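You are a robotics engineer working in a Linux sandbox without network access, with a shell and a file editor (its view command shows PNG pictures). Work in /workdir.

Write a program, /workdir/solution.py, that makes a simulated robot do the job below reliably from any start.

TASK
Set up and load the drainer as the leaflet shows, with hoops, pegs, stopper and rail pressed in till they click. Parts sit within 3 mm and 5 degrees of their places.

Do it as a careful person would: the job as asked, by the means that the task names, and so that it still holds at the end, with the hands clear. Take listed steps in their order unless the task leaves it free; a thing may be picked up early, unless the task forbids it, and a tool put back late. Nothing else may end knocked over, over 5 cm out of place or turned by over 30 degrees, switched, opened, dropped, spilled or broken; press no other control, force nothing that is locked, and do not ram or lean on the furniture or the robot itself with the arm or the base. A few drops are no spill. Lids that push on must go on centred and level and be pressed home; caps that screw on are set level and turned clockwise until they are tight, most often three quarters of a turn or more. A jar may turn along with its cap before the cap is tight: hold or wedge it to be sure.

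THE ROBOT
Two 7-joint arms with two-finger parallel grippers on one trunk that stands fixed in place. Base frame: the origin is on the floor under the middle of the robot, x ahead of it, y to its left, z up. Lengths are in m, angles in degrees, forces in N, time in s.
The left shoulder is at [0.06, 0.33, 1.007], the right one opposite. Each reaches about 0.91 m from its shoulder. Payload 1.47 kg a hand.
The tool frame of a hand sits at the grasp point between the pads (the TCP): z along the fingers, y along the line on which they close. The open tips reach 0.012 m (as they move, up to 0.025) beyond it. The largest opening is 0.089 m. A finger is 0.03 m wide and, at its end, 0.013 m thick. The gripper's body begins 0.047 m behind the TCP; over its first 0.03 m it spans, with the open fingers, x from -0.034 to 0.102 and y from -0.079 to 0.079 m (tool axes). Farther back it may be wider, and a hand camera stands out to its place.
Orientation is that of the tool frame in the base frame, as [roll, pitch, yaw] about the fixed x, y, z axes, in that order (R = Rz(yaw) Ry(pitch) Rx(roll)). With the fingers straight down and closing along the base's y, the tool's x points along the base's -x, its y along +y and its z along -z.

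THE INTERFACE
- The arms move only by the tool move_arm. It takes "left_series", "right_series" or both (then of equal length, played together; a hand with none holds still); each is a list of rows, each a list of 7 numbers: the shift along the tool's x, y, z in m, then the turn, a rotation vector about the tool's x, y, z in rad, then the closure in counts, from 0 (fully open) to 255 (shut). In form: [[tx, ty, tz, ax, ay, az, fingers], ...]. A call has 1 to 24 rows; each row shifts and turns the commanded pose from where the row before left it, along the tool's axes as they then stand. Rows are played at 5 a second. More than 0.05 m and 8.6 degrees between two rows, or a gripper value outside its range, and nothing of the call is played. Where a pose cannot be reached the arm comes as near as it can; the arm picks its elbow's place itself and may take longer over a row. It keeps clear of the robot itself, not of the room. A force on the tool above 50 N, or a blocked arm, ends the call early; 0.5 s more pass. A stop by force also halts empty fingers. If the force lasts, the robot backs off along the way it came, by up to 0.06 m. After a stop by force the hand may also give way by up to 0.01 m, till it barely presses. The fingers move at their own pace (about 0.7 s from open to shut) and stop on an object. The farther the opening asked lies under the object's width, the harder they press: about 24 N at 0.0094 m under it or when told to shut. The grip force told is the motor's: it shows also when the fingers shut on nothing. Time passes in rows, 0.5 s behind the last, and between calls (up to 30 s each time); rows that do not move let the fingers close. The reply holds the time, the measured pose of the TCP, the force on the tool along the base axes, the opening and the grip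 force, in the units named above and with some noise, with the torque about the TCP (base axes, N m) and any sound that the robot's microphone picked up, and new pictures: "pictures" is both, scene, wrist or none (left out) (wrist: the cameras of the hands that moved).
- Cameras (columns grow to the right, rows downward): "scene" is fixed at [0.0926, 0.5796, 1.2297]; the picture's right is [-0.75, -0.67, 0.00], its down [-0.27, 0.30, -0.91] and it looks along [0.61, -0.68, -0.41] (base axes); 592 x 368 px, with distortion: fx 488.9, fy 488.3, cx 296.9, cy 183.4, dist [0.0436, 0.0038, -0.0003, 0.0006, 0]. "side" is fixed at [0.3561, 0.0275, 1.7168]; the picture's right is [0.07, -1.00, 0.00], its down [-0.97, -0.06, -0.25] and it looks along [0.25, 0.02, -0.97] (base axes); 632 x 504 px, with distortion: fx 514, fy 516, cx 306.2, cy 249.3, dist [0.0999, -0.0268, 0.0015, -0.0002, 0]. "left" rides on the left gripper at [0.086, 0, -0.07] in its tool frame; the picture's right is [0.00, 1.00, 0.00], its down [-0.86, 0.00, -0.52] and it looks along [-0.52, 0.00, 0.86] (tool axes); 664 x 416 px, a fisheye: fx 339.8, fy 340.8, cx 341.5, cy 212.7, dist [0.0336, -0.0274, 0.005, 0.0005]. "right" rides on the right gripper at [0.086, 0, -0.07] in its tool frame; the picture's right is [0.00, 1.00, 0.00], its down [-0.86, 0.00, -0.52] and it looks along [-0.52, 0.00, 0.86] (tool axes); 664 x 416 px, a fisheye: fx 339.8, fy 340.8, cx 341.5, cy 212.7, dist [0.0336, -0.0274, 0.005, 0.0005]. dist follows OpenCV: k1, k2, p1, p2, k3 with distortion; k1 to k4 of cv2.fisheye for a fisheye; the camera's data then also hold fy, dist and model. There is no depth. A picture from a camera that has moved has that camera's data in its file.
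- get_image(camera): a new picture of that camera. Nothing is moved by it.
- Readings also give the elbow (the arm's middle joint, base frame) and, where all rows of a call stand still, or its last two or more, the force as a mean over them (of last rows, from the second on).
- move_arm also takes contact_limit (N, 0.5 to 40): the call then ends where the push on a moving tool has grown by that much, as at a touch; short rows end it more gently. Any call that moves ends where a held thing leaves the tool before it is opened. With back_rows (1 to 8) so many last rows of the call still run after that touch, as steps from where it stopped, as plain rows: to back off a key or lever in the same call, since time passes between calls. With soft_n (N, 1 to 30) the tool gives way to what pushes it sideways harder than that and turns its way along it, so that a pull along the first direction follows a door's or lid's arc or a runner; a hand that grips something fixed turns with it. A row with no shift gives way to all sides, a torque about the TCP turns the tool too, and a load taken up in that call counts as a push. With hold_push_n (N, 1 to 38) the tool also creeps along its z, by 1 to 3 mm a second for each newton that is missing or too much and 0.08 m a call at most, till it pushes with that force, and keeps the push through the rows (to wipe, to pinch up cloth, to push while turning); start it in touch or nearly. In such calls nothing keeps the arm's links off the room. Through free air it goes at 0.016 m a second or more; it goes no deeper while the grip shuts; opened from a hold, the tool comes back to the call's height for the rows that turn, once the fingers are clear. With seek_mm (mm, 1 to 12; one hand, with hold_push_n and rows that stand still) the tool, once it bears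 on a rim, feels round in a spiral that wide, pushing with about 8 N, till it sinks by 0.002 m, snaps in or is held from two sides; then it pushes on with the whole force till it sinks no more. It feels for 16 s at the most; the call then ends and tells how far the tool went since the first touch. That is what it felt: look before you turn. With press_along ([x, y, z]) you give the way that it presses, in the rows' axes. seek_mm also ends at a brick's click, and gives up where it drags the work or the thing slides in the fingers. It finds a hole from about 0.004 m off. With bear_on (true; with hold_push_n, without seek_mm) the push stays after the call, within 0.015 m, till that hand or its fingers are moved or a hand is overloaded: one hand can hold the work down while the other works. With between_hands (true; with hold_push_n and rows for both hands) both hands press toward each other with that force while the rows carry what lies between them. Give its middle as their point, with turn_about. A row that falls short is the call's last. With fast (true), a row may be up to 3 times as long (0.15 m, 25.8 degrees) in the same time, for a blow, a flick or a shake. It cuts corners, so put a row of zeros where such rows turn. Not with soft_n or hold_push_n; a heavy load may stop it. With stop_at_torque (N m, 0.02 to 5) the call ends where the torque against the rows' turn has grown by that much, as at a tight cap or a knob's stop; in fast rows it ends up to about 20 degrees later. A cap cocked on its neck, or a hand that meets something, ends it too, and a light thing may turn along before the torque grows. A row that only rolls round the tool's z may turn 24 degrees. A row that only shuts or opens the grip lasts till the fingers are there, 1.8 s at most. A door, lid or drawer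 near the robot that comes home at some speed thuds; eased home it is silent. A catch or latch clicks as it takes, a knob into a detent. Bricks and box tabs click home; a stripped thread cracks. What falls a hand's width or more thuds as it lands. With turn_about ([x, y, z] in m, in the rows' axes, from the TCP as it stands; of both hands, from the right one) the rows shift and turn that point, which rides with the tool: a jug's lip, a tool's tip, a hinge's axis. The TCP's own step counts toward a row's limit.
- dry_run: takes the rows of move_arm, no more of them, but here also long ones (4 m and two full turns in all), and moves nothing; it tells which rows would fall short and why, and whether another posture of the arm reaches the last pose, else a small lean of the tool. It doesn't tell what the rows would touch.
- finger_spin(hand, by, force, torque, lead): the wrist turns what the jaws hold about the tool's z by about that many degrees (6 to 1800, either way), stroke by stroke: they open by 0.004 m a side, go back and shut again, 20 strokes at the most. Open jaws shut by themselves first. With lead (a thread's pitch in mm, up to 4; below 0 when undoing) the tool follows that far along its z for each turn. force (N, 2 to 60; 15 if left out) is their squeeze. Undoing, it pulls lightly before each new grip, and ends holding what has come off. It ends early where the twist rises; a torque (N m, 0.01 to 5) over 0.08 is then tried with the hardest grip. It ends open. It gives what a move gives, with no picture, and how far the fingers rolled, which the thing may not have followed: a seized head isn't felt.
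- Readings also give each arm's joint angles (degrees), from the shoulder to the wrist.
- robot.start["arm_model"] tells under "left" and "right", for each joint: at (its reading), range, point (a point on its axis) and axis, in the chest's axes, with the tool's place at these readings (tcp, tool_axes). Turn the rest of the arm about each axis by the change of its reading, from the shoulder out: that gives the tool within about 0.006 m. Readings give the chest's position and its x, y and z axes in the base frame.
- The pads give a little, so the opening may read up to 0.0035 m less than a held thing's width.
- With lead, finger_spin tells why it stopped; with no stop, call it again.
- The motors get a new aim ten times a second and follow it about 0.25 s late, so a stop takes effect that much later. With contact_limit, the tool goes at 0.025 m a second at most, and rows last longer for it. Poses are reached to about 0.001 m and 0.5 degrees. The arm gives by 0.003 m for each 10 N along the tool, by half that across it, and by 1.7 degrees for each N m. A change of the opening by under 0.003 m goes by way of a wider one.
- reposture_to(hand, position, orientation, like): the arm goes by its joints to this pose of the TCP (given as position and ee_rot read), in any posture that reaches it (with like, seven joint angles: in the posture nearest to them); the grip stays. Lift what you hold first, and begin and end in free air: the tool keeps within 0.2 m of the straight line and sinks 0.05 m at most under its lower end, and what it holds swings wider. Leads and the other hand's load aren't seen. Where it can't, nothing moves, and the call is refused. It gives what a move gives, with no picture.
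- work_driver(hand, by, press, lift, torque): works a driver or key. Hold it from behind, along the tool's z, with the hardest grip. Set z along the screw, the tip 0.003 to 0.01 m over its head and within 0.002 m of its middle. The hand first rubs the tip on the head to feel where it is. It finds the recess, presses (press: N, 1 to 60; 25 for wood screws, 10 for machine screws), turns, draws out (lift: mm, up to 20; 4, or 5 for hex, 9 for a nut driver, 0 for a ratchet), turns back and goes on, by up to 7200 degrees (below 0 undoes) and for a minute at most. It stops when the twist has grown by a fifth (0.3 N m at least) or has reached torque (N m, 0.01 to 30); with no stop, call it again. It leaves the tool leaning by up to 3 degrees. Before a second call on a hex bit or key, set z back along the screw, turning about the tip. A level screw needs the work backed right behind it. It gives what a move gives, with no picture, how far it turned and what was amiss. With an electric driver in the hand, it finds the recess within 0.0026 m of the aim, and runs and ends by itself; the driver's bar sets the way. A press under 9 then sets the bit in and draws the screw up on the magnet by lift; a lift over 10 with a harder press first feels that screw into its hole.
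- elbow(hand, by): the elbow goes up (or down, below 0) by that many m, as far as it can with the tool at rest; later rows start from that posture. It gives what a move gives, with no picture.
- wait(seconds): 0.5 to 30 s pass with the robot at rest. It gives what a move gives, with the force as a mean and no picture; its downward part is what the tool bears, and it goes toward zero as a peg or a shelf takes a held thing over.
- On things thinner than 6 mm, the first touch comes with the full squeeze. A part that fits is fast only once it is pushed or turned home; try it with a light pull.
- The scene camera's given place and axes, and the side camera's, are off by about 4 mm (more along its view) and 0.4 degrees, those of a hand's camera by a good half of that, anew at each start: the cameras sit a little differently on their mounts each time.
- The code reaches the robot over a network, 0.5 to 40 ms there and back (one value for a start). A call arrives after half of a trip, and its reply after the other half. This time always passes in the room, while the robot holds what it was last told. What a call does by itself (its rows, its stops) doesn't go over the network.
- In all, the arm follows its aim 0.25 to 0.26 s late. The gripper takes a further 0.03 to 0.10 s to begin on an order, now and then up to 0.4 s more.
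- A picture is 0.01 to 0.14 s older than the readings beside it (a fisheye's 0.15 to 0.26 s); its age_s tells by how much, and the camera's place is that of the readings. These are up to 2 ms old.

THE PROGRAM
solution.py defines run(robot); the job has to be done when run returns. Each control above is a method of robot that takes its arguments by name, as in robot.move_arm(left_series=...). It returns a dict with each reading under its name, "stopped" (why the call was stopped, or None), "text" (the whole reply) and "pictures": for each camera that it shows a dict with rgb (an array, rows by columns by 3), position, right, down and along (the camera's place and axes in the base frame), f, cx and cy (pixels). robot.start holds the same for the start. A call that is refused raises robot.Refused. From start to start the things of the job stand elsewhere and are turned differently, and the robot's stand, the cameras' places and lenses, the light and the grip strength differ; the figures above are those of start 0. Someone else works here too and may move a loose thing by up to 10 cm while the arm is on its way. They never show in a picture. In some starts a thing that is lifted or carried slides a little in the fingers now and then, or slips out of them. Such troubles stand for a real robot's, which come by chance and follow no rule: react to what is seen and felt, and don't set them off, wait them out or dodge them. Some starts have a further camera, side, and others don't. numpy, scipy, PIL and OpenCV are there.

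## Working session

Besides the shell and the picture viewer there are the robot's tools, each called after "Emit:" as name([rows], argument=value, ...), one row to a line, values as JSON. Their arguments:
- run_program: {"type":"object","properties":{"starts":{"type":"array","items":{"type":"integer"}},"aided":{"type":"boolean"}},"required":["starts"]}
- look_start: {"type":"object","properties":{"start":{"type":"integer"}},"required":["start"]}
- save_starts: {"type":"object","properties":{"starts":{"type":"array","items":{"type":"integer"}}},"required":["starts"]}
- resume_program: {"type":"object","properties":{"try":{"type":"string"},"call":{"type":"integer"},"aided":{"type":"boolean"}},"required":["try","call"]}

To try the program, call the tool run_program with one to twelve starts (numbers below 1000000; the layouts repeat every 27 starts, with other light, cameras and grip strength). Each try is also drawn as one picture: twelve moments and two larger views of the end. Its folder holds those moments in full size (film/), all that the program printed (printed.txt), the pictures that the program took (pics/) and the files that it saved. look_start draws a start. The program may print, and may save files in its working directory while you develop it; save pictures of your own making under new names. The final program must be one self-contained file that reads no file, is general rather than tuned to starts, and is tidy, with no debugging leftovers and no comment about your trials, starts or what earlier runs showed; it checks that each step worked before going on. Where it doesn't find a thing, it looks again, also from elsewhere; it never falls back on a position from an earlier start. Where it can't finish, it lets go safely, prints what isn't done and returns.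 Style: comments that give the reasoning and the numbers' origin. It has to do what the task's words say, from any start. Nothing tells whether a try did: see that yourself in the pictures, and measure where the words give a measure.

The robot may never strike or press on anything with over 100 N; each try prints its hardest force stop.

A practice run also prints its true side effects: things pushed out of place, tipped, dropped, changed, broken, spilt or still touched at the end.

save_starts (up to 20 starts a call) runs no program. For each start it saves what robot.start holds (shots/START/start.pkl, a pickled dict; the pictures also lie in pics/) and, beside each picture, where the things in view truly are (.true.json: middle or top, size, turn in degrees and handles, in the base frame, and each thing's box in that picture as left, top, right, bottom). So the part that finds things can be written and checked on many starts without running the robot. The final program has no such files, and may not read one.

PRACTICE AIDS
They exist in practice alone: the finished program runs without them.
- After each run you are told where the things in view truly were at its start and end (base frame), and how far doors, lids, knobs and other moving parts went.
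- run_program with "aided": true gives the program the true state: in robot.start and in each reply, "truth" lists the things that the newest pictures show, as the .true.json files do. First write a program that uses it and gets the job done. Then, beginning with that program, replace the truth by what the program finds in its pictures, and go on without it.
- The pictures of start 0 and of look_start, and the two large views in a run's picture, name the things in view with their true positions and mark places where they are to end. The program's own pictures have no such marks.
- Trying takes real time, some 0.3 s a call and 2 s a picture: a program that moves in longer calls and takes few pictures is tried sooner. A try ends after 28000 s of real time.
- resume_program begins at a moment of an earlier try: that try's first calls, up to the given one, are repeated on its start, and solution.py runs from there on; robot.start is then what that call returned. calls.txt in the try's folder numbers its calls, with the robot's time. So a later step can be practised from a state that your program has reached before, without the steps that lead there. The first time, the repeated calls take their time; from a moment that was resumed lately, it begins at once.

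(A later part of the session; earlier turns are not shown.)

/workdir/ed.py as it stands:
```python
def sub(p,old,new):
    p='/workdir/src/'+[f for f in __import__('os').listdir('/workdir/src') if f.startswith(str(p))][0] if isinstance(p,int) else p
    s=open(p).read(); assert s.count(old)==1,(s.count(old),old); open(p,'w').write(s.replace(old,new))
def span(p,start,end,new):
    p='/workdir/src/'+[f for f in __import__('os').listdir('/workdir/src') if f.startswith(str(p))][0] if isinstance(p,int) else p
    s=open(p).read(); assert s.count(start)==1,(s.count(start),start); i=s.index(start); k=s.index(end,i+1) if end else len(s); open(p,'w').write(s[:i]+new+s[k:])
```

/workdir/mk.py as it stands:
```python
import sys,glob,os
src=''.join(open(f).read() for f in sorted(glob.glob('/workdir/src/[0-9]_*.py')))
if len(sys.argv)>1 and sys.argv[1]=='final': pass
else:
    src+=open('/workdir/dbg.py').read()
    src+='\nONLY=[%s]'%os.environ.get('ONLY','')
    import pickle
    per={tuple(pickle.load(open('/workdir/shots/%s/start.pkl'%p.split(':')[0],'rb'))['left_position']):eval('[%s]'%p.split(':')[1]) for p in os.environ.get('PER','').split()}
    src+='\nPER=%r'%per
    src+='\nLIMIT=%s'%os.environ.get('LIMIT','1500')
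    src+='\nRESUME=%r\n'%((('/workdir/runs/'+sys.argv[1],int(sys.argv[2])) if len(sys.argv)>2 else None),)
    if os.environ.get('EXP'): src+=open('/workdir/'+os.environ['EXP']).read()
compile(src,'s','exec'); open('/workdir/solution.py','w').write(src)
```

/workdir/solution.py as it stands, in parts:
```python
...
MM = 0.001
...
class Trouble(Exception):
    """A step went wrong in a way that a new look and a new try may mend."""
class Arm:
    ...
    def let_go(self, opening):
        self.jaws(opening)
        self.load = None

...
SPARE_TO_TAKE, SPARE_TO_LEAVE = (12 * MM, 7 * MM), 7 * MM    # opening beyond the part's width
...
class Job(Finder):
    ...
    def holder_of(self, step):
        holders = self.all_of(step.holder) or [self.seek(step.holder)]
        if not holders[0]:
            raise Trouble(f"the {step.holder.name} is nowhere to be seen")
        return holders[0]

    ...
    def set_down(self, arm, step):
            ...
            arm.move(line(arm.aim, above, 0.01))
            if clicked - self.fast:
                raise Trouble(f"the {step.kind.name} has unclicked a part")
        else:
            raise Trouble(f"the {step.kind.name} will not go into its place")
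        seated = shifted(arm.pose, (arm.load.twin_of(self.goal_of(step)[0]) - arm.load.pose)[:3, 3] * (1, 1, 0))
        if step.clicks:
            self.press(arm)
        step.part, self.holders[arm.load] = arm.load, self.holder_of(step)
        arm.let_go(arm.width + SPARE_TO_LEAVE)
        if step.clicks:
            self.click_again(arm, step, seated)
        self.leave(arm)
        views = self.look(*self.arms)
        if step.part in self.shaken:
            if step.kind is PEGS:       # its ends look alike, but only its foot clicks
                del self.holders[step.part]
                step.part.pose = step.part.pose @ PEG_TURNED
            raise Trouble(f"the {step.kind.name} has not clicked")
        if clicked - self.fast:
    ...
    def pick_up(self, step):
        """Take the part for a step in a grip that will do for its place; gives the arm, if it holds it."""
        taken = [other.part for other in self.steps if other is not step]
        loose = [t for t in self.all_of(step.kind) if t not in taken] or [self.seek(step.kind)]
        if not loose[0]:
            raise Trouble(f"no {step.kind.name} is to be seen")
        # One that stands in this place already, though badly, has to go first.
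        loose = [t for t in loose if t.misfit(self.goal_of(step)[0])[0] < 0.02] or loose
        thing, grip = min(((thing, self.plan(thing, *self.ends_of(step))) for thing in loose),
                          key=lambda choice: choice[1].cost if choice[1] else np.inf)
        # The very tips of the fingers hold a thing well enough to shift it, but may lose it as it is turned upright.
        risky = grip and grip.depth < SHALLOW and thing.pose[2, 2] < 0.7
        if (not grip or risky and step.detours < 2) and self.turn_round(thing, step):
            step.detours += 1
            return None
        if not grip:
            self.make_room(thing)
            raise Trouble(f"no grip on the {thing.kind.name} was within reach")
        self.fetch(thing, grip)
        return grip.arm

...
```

```bash
cd /workdir; grep -n "== step\|>>" runs/061_start200/log.txt | head -40; awk '/== step 2/{f=1} f' runs/061_start200/log.txt | head -130 | cut -c1-230
```

```text
48:== step 0 rail call 35 t128
85:== step 1 cup call 57 t180
124:== step 2 divider call 81 t218
148:== step 2 divider call 99 t278
187:>> divider: a part has come unclicked
188:== step 0 rail call 123 t323
283:>> rail: the divider does not sit in its place
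284:== step 2 divider call 200 t583
325:>> divider: no divider is to be seen
326:== step 2 divider call 240 t746
369:>> divider: no divider is to be seen
370:== step 2 divider call 282 t930
411:>> divider: no divider is to be seen
412:== step 2 divider call 322 t1115
455:>> divider: no divider is to be seen
456:== step 2 divider call 364 t1316
498:>> Error Traceback (most recent call last):
== step 2 divider call 81 t218
   plan divider 5.9 cpu 4
   fetch divider right cost 5.9 w84+12 z[ 0.   -0.03 -1.  ] x[-0.02 -1.    0.03]
  #82 t251 r n17  p[ 645.2 -334.6  857.9] e[ 0.2 -1.7  1.3] a[-0.2  0.2  0.1] F[0 1 1] w63.3  
  #83 t253 r n2  p[ 645.3 -334.6  857.9] e[ 0.3 -1.7  1.3] a[-0.2  0.1  0.2] F[1 1 1] w88.9  
  #84 t253 r n1  p[ 645.3 -334.6  857.9] e[ 0.3 -1.7  1.3] a[-0.2  0.1  0.2] F[0 1 0] w88.9  
      fit divider match 0.52 tint 0.06 n[17] moved [-0.4  0.1 -0. ] 0.1deg err[-0.1 -0.5  0.6] tilt 89.9/90 cpu 0.1
  #85 t256 r n10 c3.0 p[ 644.4 -333.   812.5] e[-0.1 -0.3  0.9] a[-0.2  0.2  0. ] F[ 0 -1  0] w88.9  
  #86 t258 r n5 c3.0 p[ 643.6 -333.2  791.1] e[-0.9  0.2  0.5] a[-0.2  0.2  0. ] F[0 0 0] w88.9  
  #87 t258 r n1 c3.0 p[ 645.2 -333.8  787. ] e[ 0.7 -0.3  0.4] a[-0.2  0.1 -0.1] F[0 0 0] w88.9  
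  #88 t260 r n2  p[ 644.9 -333.4  787.4] e[0.4 0.1 0.8] a[-0.2  0.   0. ] F[1 0 3] w82.7  
  #89 t261 r n3  p[ 645.3 -334.2  798.5] e[ 0.8 -0.6 -0.1] a[-0.2  0.   0. ] F[-1  0  0] w82.7  
  #90 t264 r n10  p[ 649.4 -256.8  826. ] e[ 0.9 -0.2  1.7] a[ 0.2 -0.2 -0.1] F[0 0 1] w82.7  
  #91 t268 l n14  p[ 683.5 -103.8  894.3] e[-3.6  0.5 -0.1] a[0.2 0.2 0. ] F[1 0 0] w88.6  
   watch [0.1  0.24 0.1 ] cpu 1.5
  #92 t269 l n1  p[ 683.3 -103.7  893.9] e[-3.8  0.6 -0.5] a[0.3 0.2 0.1] F[ 1  0 -1] w88.6  
      fit divider match 0.92 tint 0.89 n[15, 15] moved [ 0.1  0.6 -0.8] 0.6deg err[-0.1  0.1 -0.6] tilt 89.9/90 cpu 0.2
  #93 t270 r n1  p[ 649.2 -256.5  826.2] e[0.7 0.1 1.2] a[ 0.2 -0.2 -0.1] F[0 0 0] w82.7  
  #94 t272 r n3 c3.0 p[ 647.9 -256.7  813.8] e[-0.5  0.2  0.8] a[-0.  -0.2 -0.1] F[0 0 0] w82.7  
  #95 t273 r n1 c3.0 p[ 648.  -256.7  812.6] e[-0.4  0.3 -0.4] a[-0.1  0.4 -0.1] F[0 1 0] w82.7  
  #96 t274 r n2 c3.0 p[ 649.1 -257.1  805.2] e[ 0.6 -0.1 -0.8] a[-0.1  0.3 -0.1] F[0 0 0] w82.7  
  #97 t276 r n11 c2.5 p[ 648.7 -256.3  799.8]  F[0 0 0] w82.7 TOUCH6 
  #98 t277 r n2  p[ 648.7 -256.3  799.8] e[0. 0. 0.] a[-0.1  0.  -0. ] F[0 1 0] w88.9  
  #99 t278 r n5  p[ 648.  -256.2  869.3] e[-0.7 -0.1 -0.5] a[-0.  0. -0.] F[ 0  0 -1] w88.9  
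== step 2 divider call 99 t278
   fetch divider right cost 3.1 w3+12 z[-0.18 -0.   -0.98] x[ 0.98 -0.   -0.18]
  #100 t284 l n21  p[ 415.6  419.7 1051.5] e[-4.4 -0.3  1.6] a[ 0. -0.  0.] F[ 0 -1 -1] w88.6  
  #101 t288 r n17  p[ 676.4 -265.4  860. ] e[ 0.9 -0.5 -0.1] a[-0.  -0.1  0.3] F[1 0 0] w14.8  
  #102 t289 r n1  p[ 676.4 -265.5  859.9] e[ 0.9 -0.6 -0.2] a[-0.  -0.1  0.2] F[-1  1  0] w14.8  
      fit divider match 0.94 tint 0.94 n[13] moved [-0.5  0.1  0.1] 0.1deg err[-0.3  0.   0.1] tilt 90.1/90 cpu 0.1
  #103 t292 r n9 c3.0 p[ 675.1 -264.8  815.6] e[0.3 0.1 0.3] a[-0.   0.1  0.3] F[0 0 0] w14.8  
  #104 t293 r n5 c3.0 p[ 671.5 -263.9  794.7] e[0.4 1.  0.1] a[-0.  -0.   0.3] F[0 1 0] w14.8  
  #105 t294 r n1 c3.0 p[ 670.  -264.4  790.5] e[-0.5  0.5 -0.1] a[-0.   0.1  0.3] F[ 0  0 -1] w14.8  
  #106 t295 r n2  p[ 670.2 -265.4  790.3] e[-0.3 -0.5 -0.3] a[-0.   0.1 -0.1] F[ 0 -1  0] w3.0  
  #107 t296 r n3  p[ 670.1 -265.4  802.6] e[-0.4 -0.5 -0. ] a[-0.   0.1 -0.1] F[ 0  0 -1] w3.0  
  #108 t302 r n24  p[677.5 -36.2 952.9] e[-1.  -1.   0.3] a[ 0.2 -0.1  0.1] F[0 0 0] w3.0  
  #109 t304 r n8  p[681.9  44.7 952.9] e[ 0.4 -1.4 -0.4] a[ 0.2 -0.2 -0.1] F[0 0 0] w3.0  
  #110 t308 l n15  p[675.  189.7 971.7] e[-3.1 -1.2  0.7] a[ 0.4  0.2 -0. ] F[ 0  1 -1] w88.6  
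   watch [0.06 0.22 0.05] cpu 0.6
  #111 t309 l n1  p[674.8 189.9 971.8] e[-3.3 -1.   0.8] a[ 0.4  0.2 -0. ] F[ 0 -1  0] w88.6  
  #112 t312 l n9  p[611.  182.4 952.6] e[-3.2  0.3  1.7] a[0.3 0.1 0.1] F[0 0 0] w88.6  
   watch [-0.06  0.23  0.01] cpu 0.7
  #113 t313 l n1  p[611.2 182.5 952.6] e[-3.   0.4  1.7] a[0.3 0.1 0. ] F[0 0 0] w88.6  
      fit divider match 0.83 tint 0.47 n[14, 14, 10] moved [ 0.6 -0.1  0. ] 0.3deg err[ 1.2  0.3 -0.7] tilt 1.7/2 cpu 0.3
      fit base match 0.77 tint 0.19 n[68, 44] moved [0.  0.9 0. ] 0.2deg err[0.2 0.7 0.4] tilt 0.0/0 cpu 0.4
      fit rail match 0.82 tint 0.00 n[58, 62, 8] moved [ 0.3  0.3 -1.1] 0.3deg err[ 0.6  0.3 -0.7] tilt 0.3/0 cpu 0.2
   locate rail True 0.0 mm 0.0 deg
      fit cup match 0.80 tint 0.46 n[43, 43, 2] moved [ 0.8 -1.2 -0.9] 0.3deg err[ 0.  -0.6 -0.5] tilt 1.3/2 cpu 0.2
   locate cup True 1.1 mm 1.3 deg
  #114 t315 r n1 c3.0 p[681.4  45.6 952.3] e[ 0.5 -1.7  0.4] a[-0.1 -0.   0. ] F[1 0 0] w3.0  
  #115 t316 r n1 c3.0 p[680.8  47.7 948.5] e[-0.1  0.3 -1. ] a[ 0.  -0.   0.1] F[0 0 0] w3.0  
  #116 t316 r n1 c3.0 p[679.7  47.4 946.3] e[-1.2  0.  -0.8] a[0.  0.  0.1] F[-1  0 -1] w3.0  
  #117 t317 r n1 c3.0 p[680.9  47.6 944.9] e[0.  0.1 0.2] a[ 0.  -0.   0.1] F[0 0 0] w3.0  
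  #118 t318 r n1 c3.0 p[680.8  47.7 942.4] e[-0.1  0.1  0.2] a[ 0.  -0.   0.1] F[0 0 0] w3.0  
  #119 t318 r n1 c3.0 p[681.   46.6 939.9] e[ 0.1 -1.   0. ] a[0.  0.  0.1] F[0 0 0] w3.0  
   aim divider True [-0.6  0.  86.1]
  #120 t320 r n1 c2 p[681.8  48.  919.5] e[ 0.9  0.3 -0.4] a[0.  0.  0.1] F[0 0 0] w3.0  
   sink divider  [ 0.3 -0.9 65.6]
  #121 t321 r n2  p[681.9  47.9 919.5] e[ 1.   0.2 -0.4] a[0. 0. 0.] F[ 0  0 -1] w12.1  
  #122 t322 r n5  p[683.6  23.8 968.7] e[0.5 0.6 0.4] a[-0.1  0.  -0. ] F[-1  0 -1] w12.1  heard: pop
   suspects {'r0': 0.0, 'h0': 5.9, 'h1': 5.7, 'h2': 5.8, 'p1': 6.1}
   tales [('', 0.0)] 1
  #123 t323 l n1  p[611.1 182.5 952.7] e[-3.1  0.4  1.8] a[0.3 0.1 0.1] F[0 0 1] w88.6  
>> divider: a part has come unclicked
== step 0 rail call 123 t323
  #124 t328 r n22  p[ 420.1 -420.8 1049.7] e[ 0.1 -0.8 -0.3] a[-0.   0.1  0. ] F[ 0  0 -1] w12.1  
  #125 t332 l n18  p[620.   94.8 964. ] e[-3.3  0.6  0.8] a[0.3 0.1 0.1] F[ 1 -1  0] w88.6  
  #126 t334 l n2  p[620.   94.8 964. ] e[-3.3  0.6  0.8] a[0.3 0.1 0.1] F[-1  0  0] w50.0  
  #127 t334 l n1  p[620.   94.8 964. ] e[-3.3  0.6  0.8] a[0.3 0.1 0.1] F[1 1 0] w50.0  
      fit base match 0.89 tint 0.92 n[123] moved [ 0.6  1.  -0.1] 0.1deg err[0.8 1.  0.3] tilt 0.0/0 cpu 0.2
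  #128 t338 l n15 c3.0 p[619.4  95.5 893.2] e[-4.   1.2 -0. ] a[0.3 0.2 0.1] F[0 0 0] w50.0  
  #129 t339 l n1 c3.0 p[621.7  94.6 893.7] e[-1.7  0.3  0.5] a[0.3 0.2 0.1] F[1 1 0] w50.0  
  #130 t340 l n1 c3.0 p[622.5  94.7 893.9] e[-0.9  0.3  0.6] a[0.3 0.1 0.1] F[-1  1 -1] w50.0  
  #131 t340 l n1 c3.0 p[622.5  94.6 893.7] e[-0.9  0.2  0.4] a[-0.2  0.1  0.1] F[0 0 1] w50.0  
  #132 t341 l n1 c3.0 p[622.7  94.2 893.5] e[-0.7 -0.2  0.3] a[-0.2  0.1  0.1] F[ 1  0 -1] w50.0  
  #133 t342 l n1 c3.0 p[623.6  93.9 892.7] e[ 0.2 -0.4 -0.5] a[-0.2  0.1  0.1] F[ 0  0 -1] w50.0  
  #134 t343 l n1 c3.0 p[623.6  93.7 893.7] e[ 0.2 -0.7  0.4] a[ 0.4 -0.3  0.1] F[0 1 0] w50.0  
  #135 t344 l n1 c3.0 p[623.3  94.1 893.5] e[-0.1 -0.2  0.3] a[-0.1 -0.  -0. ] F[0 0 0] w50.0  
  #136 t345 l n2  p[623.7  94.  893.8] e[ 0.3 -0.3  0.6] a[-0.  -0.1 -0. ] F[ 0 -1  1] w4.7  
  #137 t346 l n12 c13 p[623.   94.2 892.3]  F[0 0 1] w4.7 TOUCH5 heard: snap
   suspects {'r0': 0.0, 'h0': 5.9, 'h1': 4.9, 'h2': 4.8, 'p1': 6.1}
   tales [('r0', 0.0), ('h2', 7.8), ('h1', 7.9), ('h0', 8.9)] 6
   press True
  #138 t348 l n2  p[623.   94.2 892.3] e[0. 0. 0.] a[-0.   0.1  0. ] F[0 0 0] w11.9  
  #139 t349 l n5  p[623.3  95.2 962.3] e[ 0.3  1.  -0. ] a[ 0.  -0.1  0. ] F[0 0 0] w11.9  
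== review
  #140 t351 l n2  p[623.5  95.1 962.6] e[0.5 0.9 0.3] a[ 0.  -0.1  0. ] F[0 0 0] w88.4  
  #141 t352 r n2  p[ 420.2 -420.6 1049.7] e[ 0.2 -0.6 -0.3] a[-0.   0.1  0. ] F[0 0 0] w88.7  heard: thud, thud
  #142 t357 l n15  p[642.2 -79.4 895.6] e[-1.1  1.9  0. ] a[-0.1  0.1 -0.1] F[1 0 0] w88.4  
  #143 t358 l n1  p[642.3 -79.3 895.9] e[-1.   2.   0.3] a[-0.2  0.2 -0.1] F[0 0 0] w88.4  
  #144 t363 l n15  p[536.1 -81.9 877.6] e[-0.7  0.7 -0.9] a[ 0.1  0.  -0. ] F[1 1 1] w88.4  
  #145 t363 l n1  p[536.1 -81.9 877.5] e[-0.7  0.7 -1. ] a[ 0.1  0.  -0. ] F[0 0 1] w88.4  
  #146 t370 l n24  p[ 422.9  421.3 1049.8] e[ 2.9  1.3 -0.2] a[ 0.1 -0.1 -0.3] F[ 0 -1  0] w88.4  
  #147 t373 r reposture_to n0  p[ 506.8 -154.  1049.9]  F[-1 -1 -1] w88.7  
  #148 t376 r n11  p[713.5 -70.6 911.3] e[0.2 0.9 0. ] a[-0.   0.   0.2] F[0 0 0] w88.7  
  #149 t377 r n1  p[713.6 -70.7 911.2] e[ 0.3  0.8 -0.1] a[-0.   0.   0.1] F[0 1 0] w88.7  
      fit base match 0.84 tint 0.59 n[190, 124, 174] moved [-0.  -0.4  0.2] 0.1deg err[ 0.3 -0.3  0.5] tilt 0.0/0 cpu 0.6
      fit rail match 0.66 tint 0.48 n[20, 16, 22] moved [ 0.2  0.  -0.5] 0.2deg err[ 0.4 -0.  -0. ] tilt 0.2/0 cpu 0.1
   locate rail True 0.0 mm 0.0 deg
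      fit cup match 0.80 tint 0.76 n[21, 28, 45] moved [ 1.2 -0.2 -0.5] 1.7deg err[0.5 0.4 0. ] tilt 3.2/2 cpu 0.1
   locate cup True 1.5 mm 3.2 deg
      NOFIT divider match 0.06 tint 0.00 n[2, 8, 14] moved [ 1.5 -3.5 65.5] 0.0deg err[ 25.3 483.9 749.7] tilt 3.3/90 cpu 0.0
      NOFIT divider match 0.06 tint 0.00 n[2, 8, 14] moved [0. 0. 0.] 0.0deg err[ 25.3 483.9 749.7] tilt 3.3/90 cpu 0.1
   locate divider False 65.6 mm 0.0 deg
  #150 t386 r n22  p[680.9 -58.7 844.5] e[0.2 0.3 0.5] a[-0.   0.1  0.1] F[1 0 1] w88.7  
  #151 t386 r n1  p[680.9 -58.7 844.6] e[0.2 0.3 0.6] a[-0.   0.   0.1] F[1 0 0] w88.7  
  #152 t391 r n8  p[681.4 -21.1 892.7] e[ 0.7 -0.2  1.3] a[-0.  -0.1  0.1] F[0 0 0] w88.7  
  #153 t392 r n1  p[681.2 -21.2 892.3] e[ 0.5 -0.3  0.9] a[-0.  -0.1  0.1] F[0 0 0] w88.7  
      NOFIT divider match 0.06 tint 0.00 n[2, 8, 14, 6, 6] moved [ 1.5 -3.5 65.5] 0.0deg err[ 25.3 483.9 749.7] tilt 3.3/90 cpu 0.2
      NOFIT divider match 0.06 tint 0.00 n[2, 8, 14, 6, 6] moved [0. 0. 0.] 0.0deg err[ 25.3 483.9 749.7] tilt 3.3/90 cpu 0.2
   locate divider False 65.6 mm 0.0 deg
      NOFIT divider match 0.06 tint 0.00 n[2, 8, 14, 6, 6] moved [0. 0. 0.] 0.0deg err[ 25.3 483.9 749.7] tilt 3.3/90 cpu 0.2
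  #154 t396 r n8  p[681.1 -59.1 844.4] e[ 0.4 -0.1  0.3] a[ 0.1 -0.1 -0.1] F[-1 -1  0] w88.7  
  #155 t397 r n1  p[681.  -59.  844.4] e[ 0.3 -0.   0.3] a[ 0.1 -0.1  0. ] F[-1  0  0] w88.7  
  #156 t402 r n8  p[680.9 -20.9 890.6] e[ 0.2 -0.  -0.8] a[0.2 0.2 0.1] F[0 0 0] w88.7  
  #157 t402 r n1  p[680.9 -21.  890.5] e[ 0.2 -0.1 -0.9] a[0.2 0.2 0.1] F[0 1 1] w88.7  
  #158 t409 r n19  p[ 420.4 -418.8 1049. ] e[ 0.4  1.2 -1. ] a[0.2 0.  0.1] F[ 0 -1  0] w88.7  
  #159 t413 l n16  p[689.8  67.  923. ] e[-0.1  1.1  0.1] a[-0.2  0.2 -0.1] F[ 0 -1  0] w88.4  
  #160 t414 l n1  p[689.7  67.1 923.1] e[-0.2  1.2  0.2] a[-0.2  0.2 -0.1] F[ 0  0 -1] w88.4  
  #161 t430 r n23  p[ 716.1 -129.8  844.6] e[1.4 1.7 0.5] a[-0.  -0.2  0.3] F[ 1 -1  0] w88.7  
  #162 t430 r n1  p[ 716.1 -129.8  844.6] e[1.4 1.7 0.5] a[-0.  -0.2  0.3] F[-1  0 -1] w88.7  
  #163 t433 l n1  p[689.5  67.1 923.1] e[-0.4  1.2  0.2] a[-0.2  0.2 -0.1] F[ 0 -1  0] w88.4  
  #164 t439 l n23  p[571. -13. 917.] e[1.2 1.  0. ] a[-0.1 -0.  -0.3] F[0 0 0] w88.4  
  #165 t440 l n1  p[571.1 -13.1 917. ] e[1.3 0.9 0. ] a[-0.1 -0.  -0.3] F[0 0 0] w88.4  
  #166 t453 l n11  p[541.1   1.9 918.8] e[1.  0.3 0.5] a[-0.   0.1 -0.2] F[0 0 0] w88.4  
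  #167 t454 l n1  p[541.1   1.9 918.6] e[1.  0.3 0.3] a[-0.   0.1 -0.2] F[0 0 0] w88.4  
  #168 t457 r n8  p[ 574.6 -118.6  863. ] e[-0.1  0.1 -2. ] a[-0.   0.   0.1] F[0 0 1] w88.7  
  #169 t458 r n1  p[ 574.9 -118.6  863. ] e[ 0.2  0.1 -2. ] a[-0.   0.1  0.1] F[0 0 0] w88.7  
  #170 t464 r n19  p[ 420.8 -420.2 1051.2] e[ 0.8 -0.2  1.2] a[-0.2  0.2  0.1] F[0 0 0] w88.7  
  #171 t468 l n17  p[489.5  -3.3 893.7] e[0.4 1.4 0.6] a[ 0.1 -0.  -0.2] F[ 0  0 -1] w88.4  
```

View /workdir/runs/061_start200/film.png

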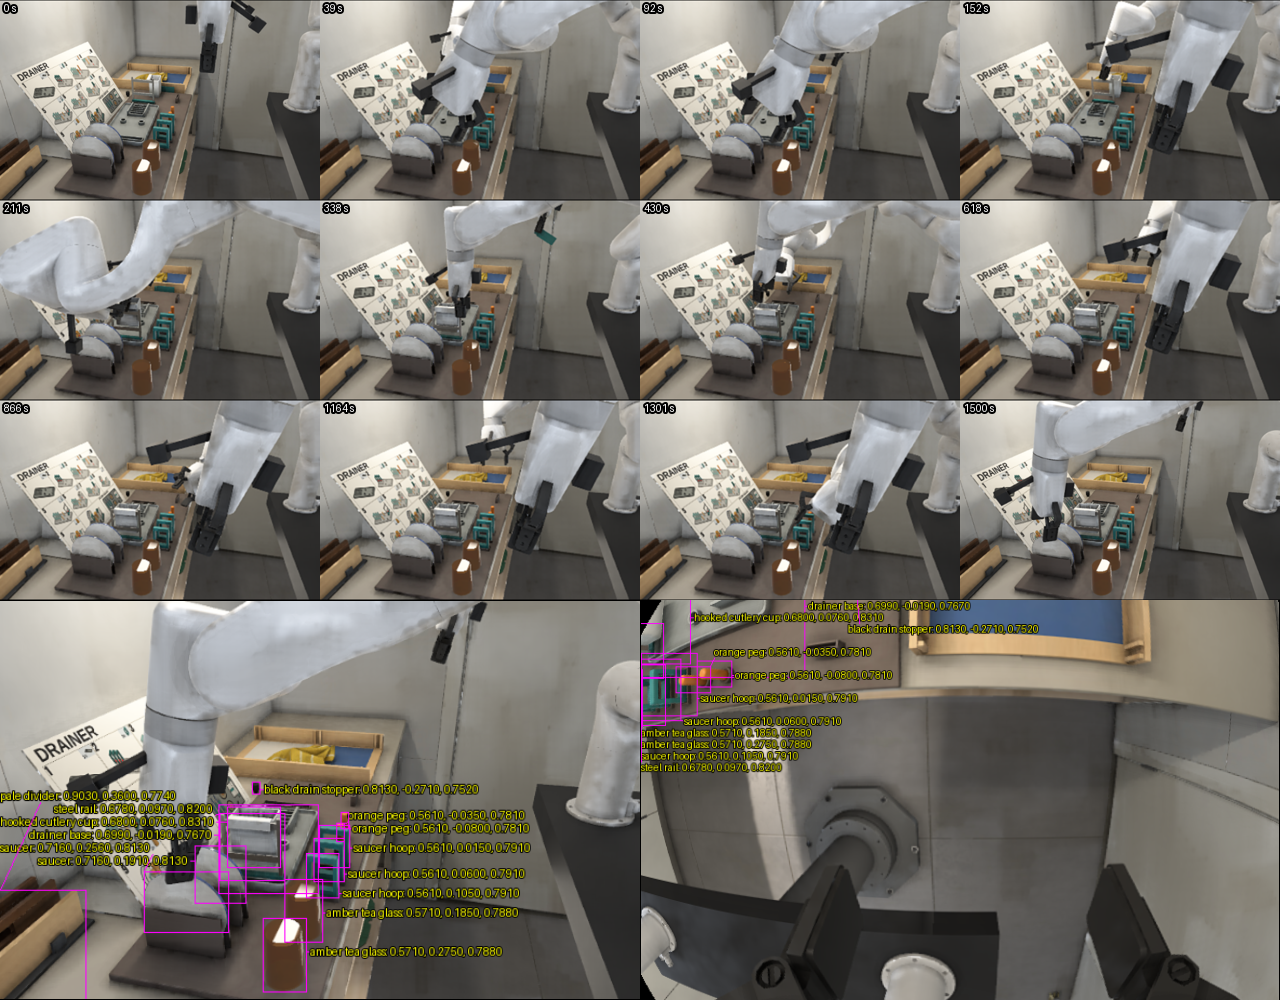

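```bash
cd /workdir; for s in 227 254; do echo == $s; grep -E "== step|>>|fetch|heard|aim |sink " runs/061_start$s/log.txt | cut -c1-170 | head -70; done
```

```text
== 227
== step 0 rail call 45 t172
   fetch rail right cost 0.3 w5+12 z[ 0.34 -0.   -0.94] x[0.94 0.   0.34]
   aim rail True [ 0.3 -0.1 14.6]
  #63 t220 r n12 c13 p[673.5  97.1 879. ]  F[2 0 0] w4.6 TOUCH7 heard: snap
== step 1 cup call 66 t224
   fetch cup right cost 0.6 w57+12 z[ 0.04 -0.34 -0.94] x[ 0.09 -0.94  0.34]
   aim cup True [ 0.  -0.  15.6]
   sink cup  [ 0.4 -0.7  1.4]
== step 2 divider call 89 t260
   fetch divider right cost 5.7 w84+12 z[-0.01  0.   -1.  ] x[-0.01 -1.   -0.  ]
== step 2 divider call 108 t330
   fetch divider right cost 3.1 w12+12 z[-0.17 -0.   -0.99] x[ 0.99 -0.   -0.17]
   aim divider True [ 0.2  0.8 86.1]
   sink divider  [-0.1  0.7 76.6]
   aim divider True [ 0.   0.7 85.9]
   sink divider  [ 0.1  0.6 66.2]
>> The drainer is set up and loaded.
== 254
== step 0 rail call 56 t216
   fetch rail right cost 0.3 w5+12 z[ 0.34  0.   -0.94] x[0.94 0.   0.34]
   aim rail True [-0.3 -0.5 13.8]
  #82 t283 r n12 c13 p[674.9  96.5 877.5]  F[2 2 0] w4.7 TOUCH7 heard: snap
== step 1 cup call 85 t286
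   fetch cup right cost 0.6 w57+12 z[ 0.04 -0.34 -0.94] x[ 0.09 -0.94  0.34]
   aim cup True [-0.4  0.2 16.4]
  #107 t326 r n1 c3 p[677.   74.2 876.4] e[ 0.3 -0.9  0.2] a[-0.1  0.4  0.2] F[ 0  1 -1] w56.7  heard: pop
   sink cup  [-1.2  0.2  0.8]
>> cup: the cup has unclicked a part
== step 0 rail call 109 t328
== step 0 rail call 119 t346
  #127 t360 l n12 c13 p[623.5  94.  893.4]  F[0 0 0] w5.3 TOUCH5 heard: snap
== step 1 cup call 140 t393
   fetch cup right cost 0.6 w57+12 z[ 0.3  -0.17 -0.94] x[ 0.81 -0.47  0.34]
   aim cup True [ 0.3 -0.5 16.3]
   sink cup  [ 1.1 -0.1  0.5]
== step 2 divider call 164 t436
   fetch divider right cost 5.9 w84+12 z[ 0.    0.01 -1.  ] x[-0.01 -1.   -0.01]
== step 2 divider call 185 t500
   fetch divider right cost 3.1 w12+12 z[-0.17 -0.   -0.99] x[ 0.99 -0.   -0.17]
   aim divider True [ 0.6  1.8 85.7]
  #209 t548 r n1 c2 p[679.2  49.7 950.2] e[-0.3 -1.  -0.8] a[-0.2  0.   0. ] F[0 0 1] w12.0  heard: pop
   sink divider  [-1.1  1.  65.4]
>> divider: the divider has unclicked a part
== step 0 rail call 211 t550
== step 0 rail call 221 t571
  #230 t585 l n12 c13 p[623.3  94.  891.5]  F[-1  3  2] w4.8 TOUCH5 heard: snap
== step 2 divider call 242 t617
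   fetch divider right cost 2.2 w3+12 z[ 0.25 -0.43 -0.87] x[ 0.43 -0.75  0.5 ]
   aim divider True [ 1.7 -0.4 85.5]
  #265 t659 r n1 c2 p[679.6  50.3 942.2]  F[0 0 0] w2.6 TOUCH1 heard: pop
   sink divider  [ 2.  -0.2 83.8]
>> divider: the divider has unclicked a part
== step 0 rail call 267 t661
== step 0 rail call 283 t695
  #296 t716 l n12 c13 p[623.6  93.9 892.3]  F[1 2 1] w4.9 TOUCH5 heard: snap
== step 2 divider call 308 t745
   fetch divider right cost 2.2 w12+12 z[-0.   -0.5  -0.87] x[ 0.   -0.87  0.5 ]
   aim divider True [ 0.6  0.3 86.4]
   sink divider  [-0.5 -0.1 66.1]
>> The drainer is set up and loaded.
```

```bash
cd /workdir; python3 - <<'E'
from ed import *
sub(6, """        step.part, self.holders[arm.load] = arm.load, self.holder_of(step)
        arm.let_go(arm.width + SPARE_TO_LEAVE)
""", """        step.part, self.holders[arm.load] = arm.load, self.holder_of(step)
        # If the divider is held by its plate, its 12 mm head has to fall through between the pads.
        arm.let_go(max(arm.width + SPARE_TO_LEAVE, 24 * MM if step.drop else 0))
""")
sub(6, """        if not loose[0]:
            raise Trouble(f"no {step.kind.name} is to be seen")
""", """        if not loose[0]:
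            step.failures += 2      # a search of the whole table counts for three tries
            raise Trouble(f"no {step.kind.name} is to be seen")
""")
E
python3 mk.py final; awk 'length>120' solution.py; python3 -m pyflakes solution.py 2>/dev/null; cp solution.py final_v2.py; rm -rf src_bak_ctx11; cp -r src src_bak_ctx11
```

```text
(no output)
```

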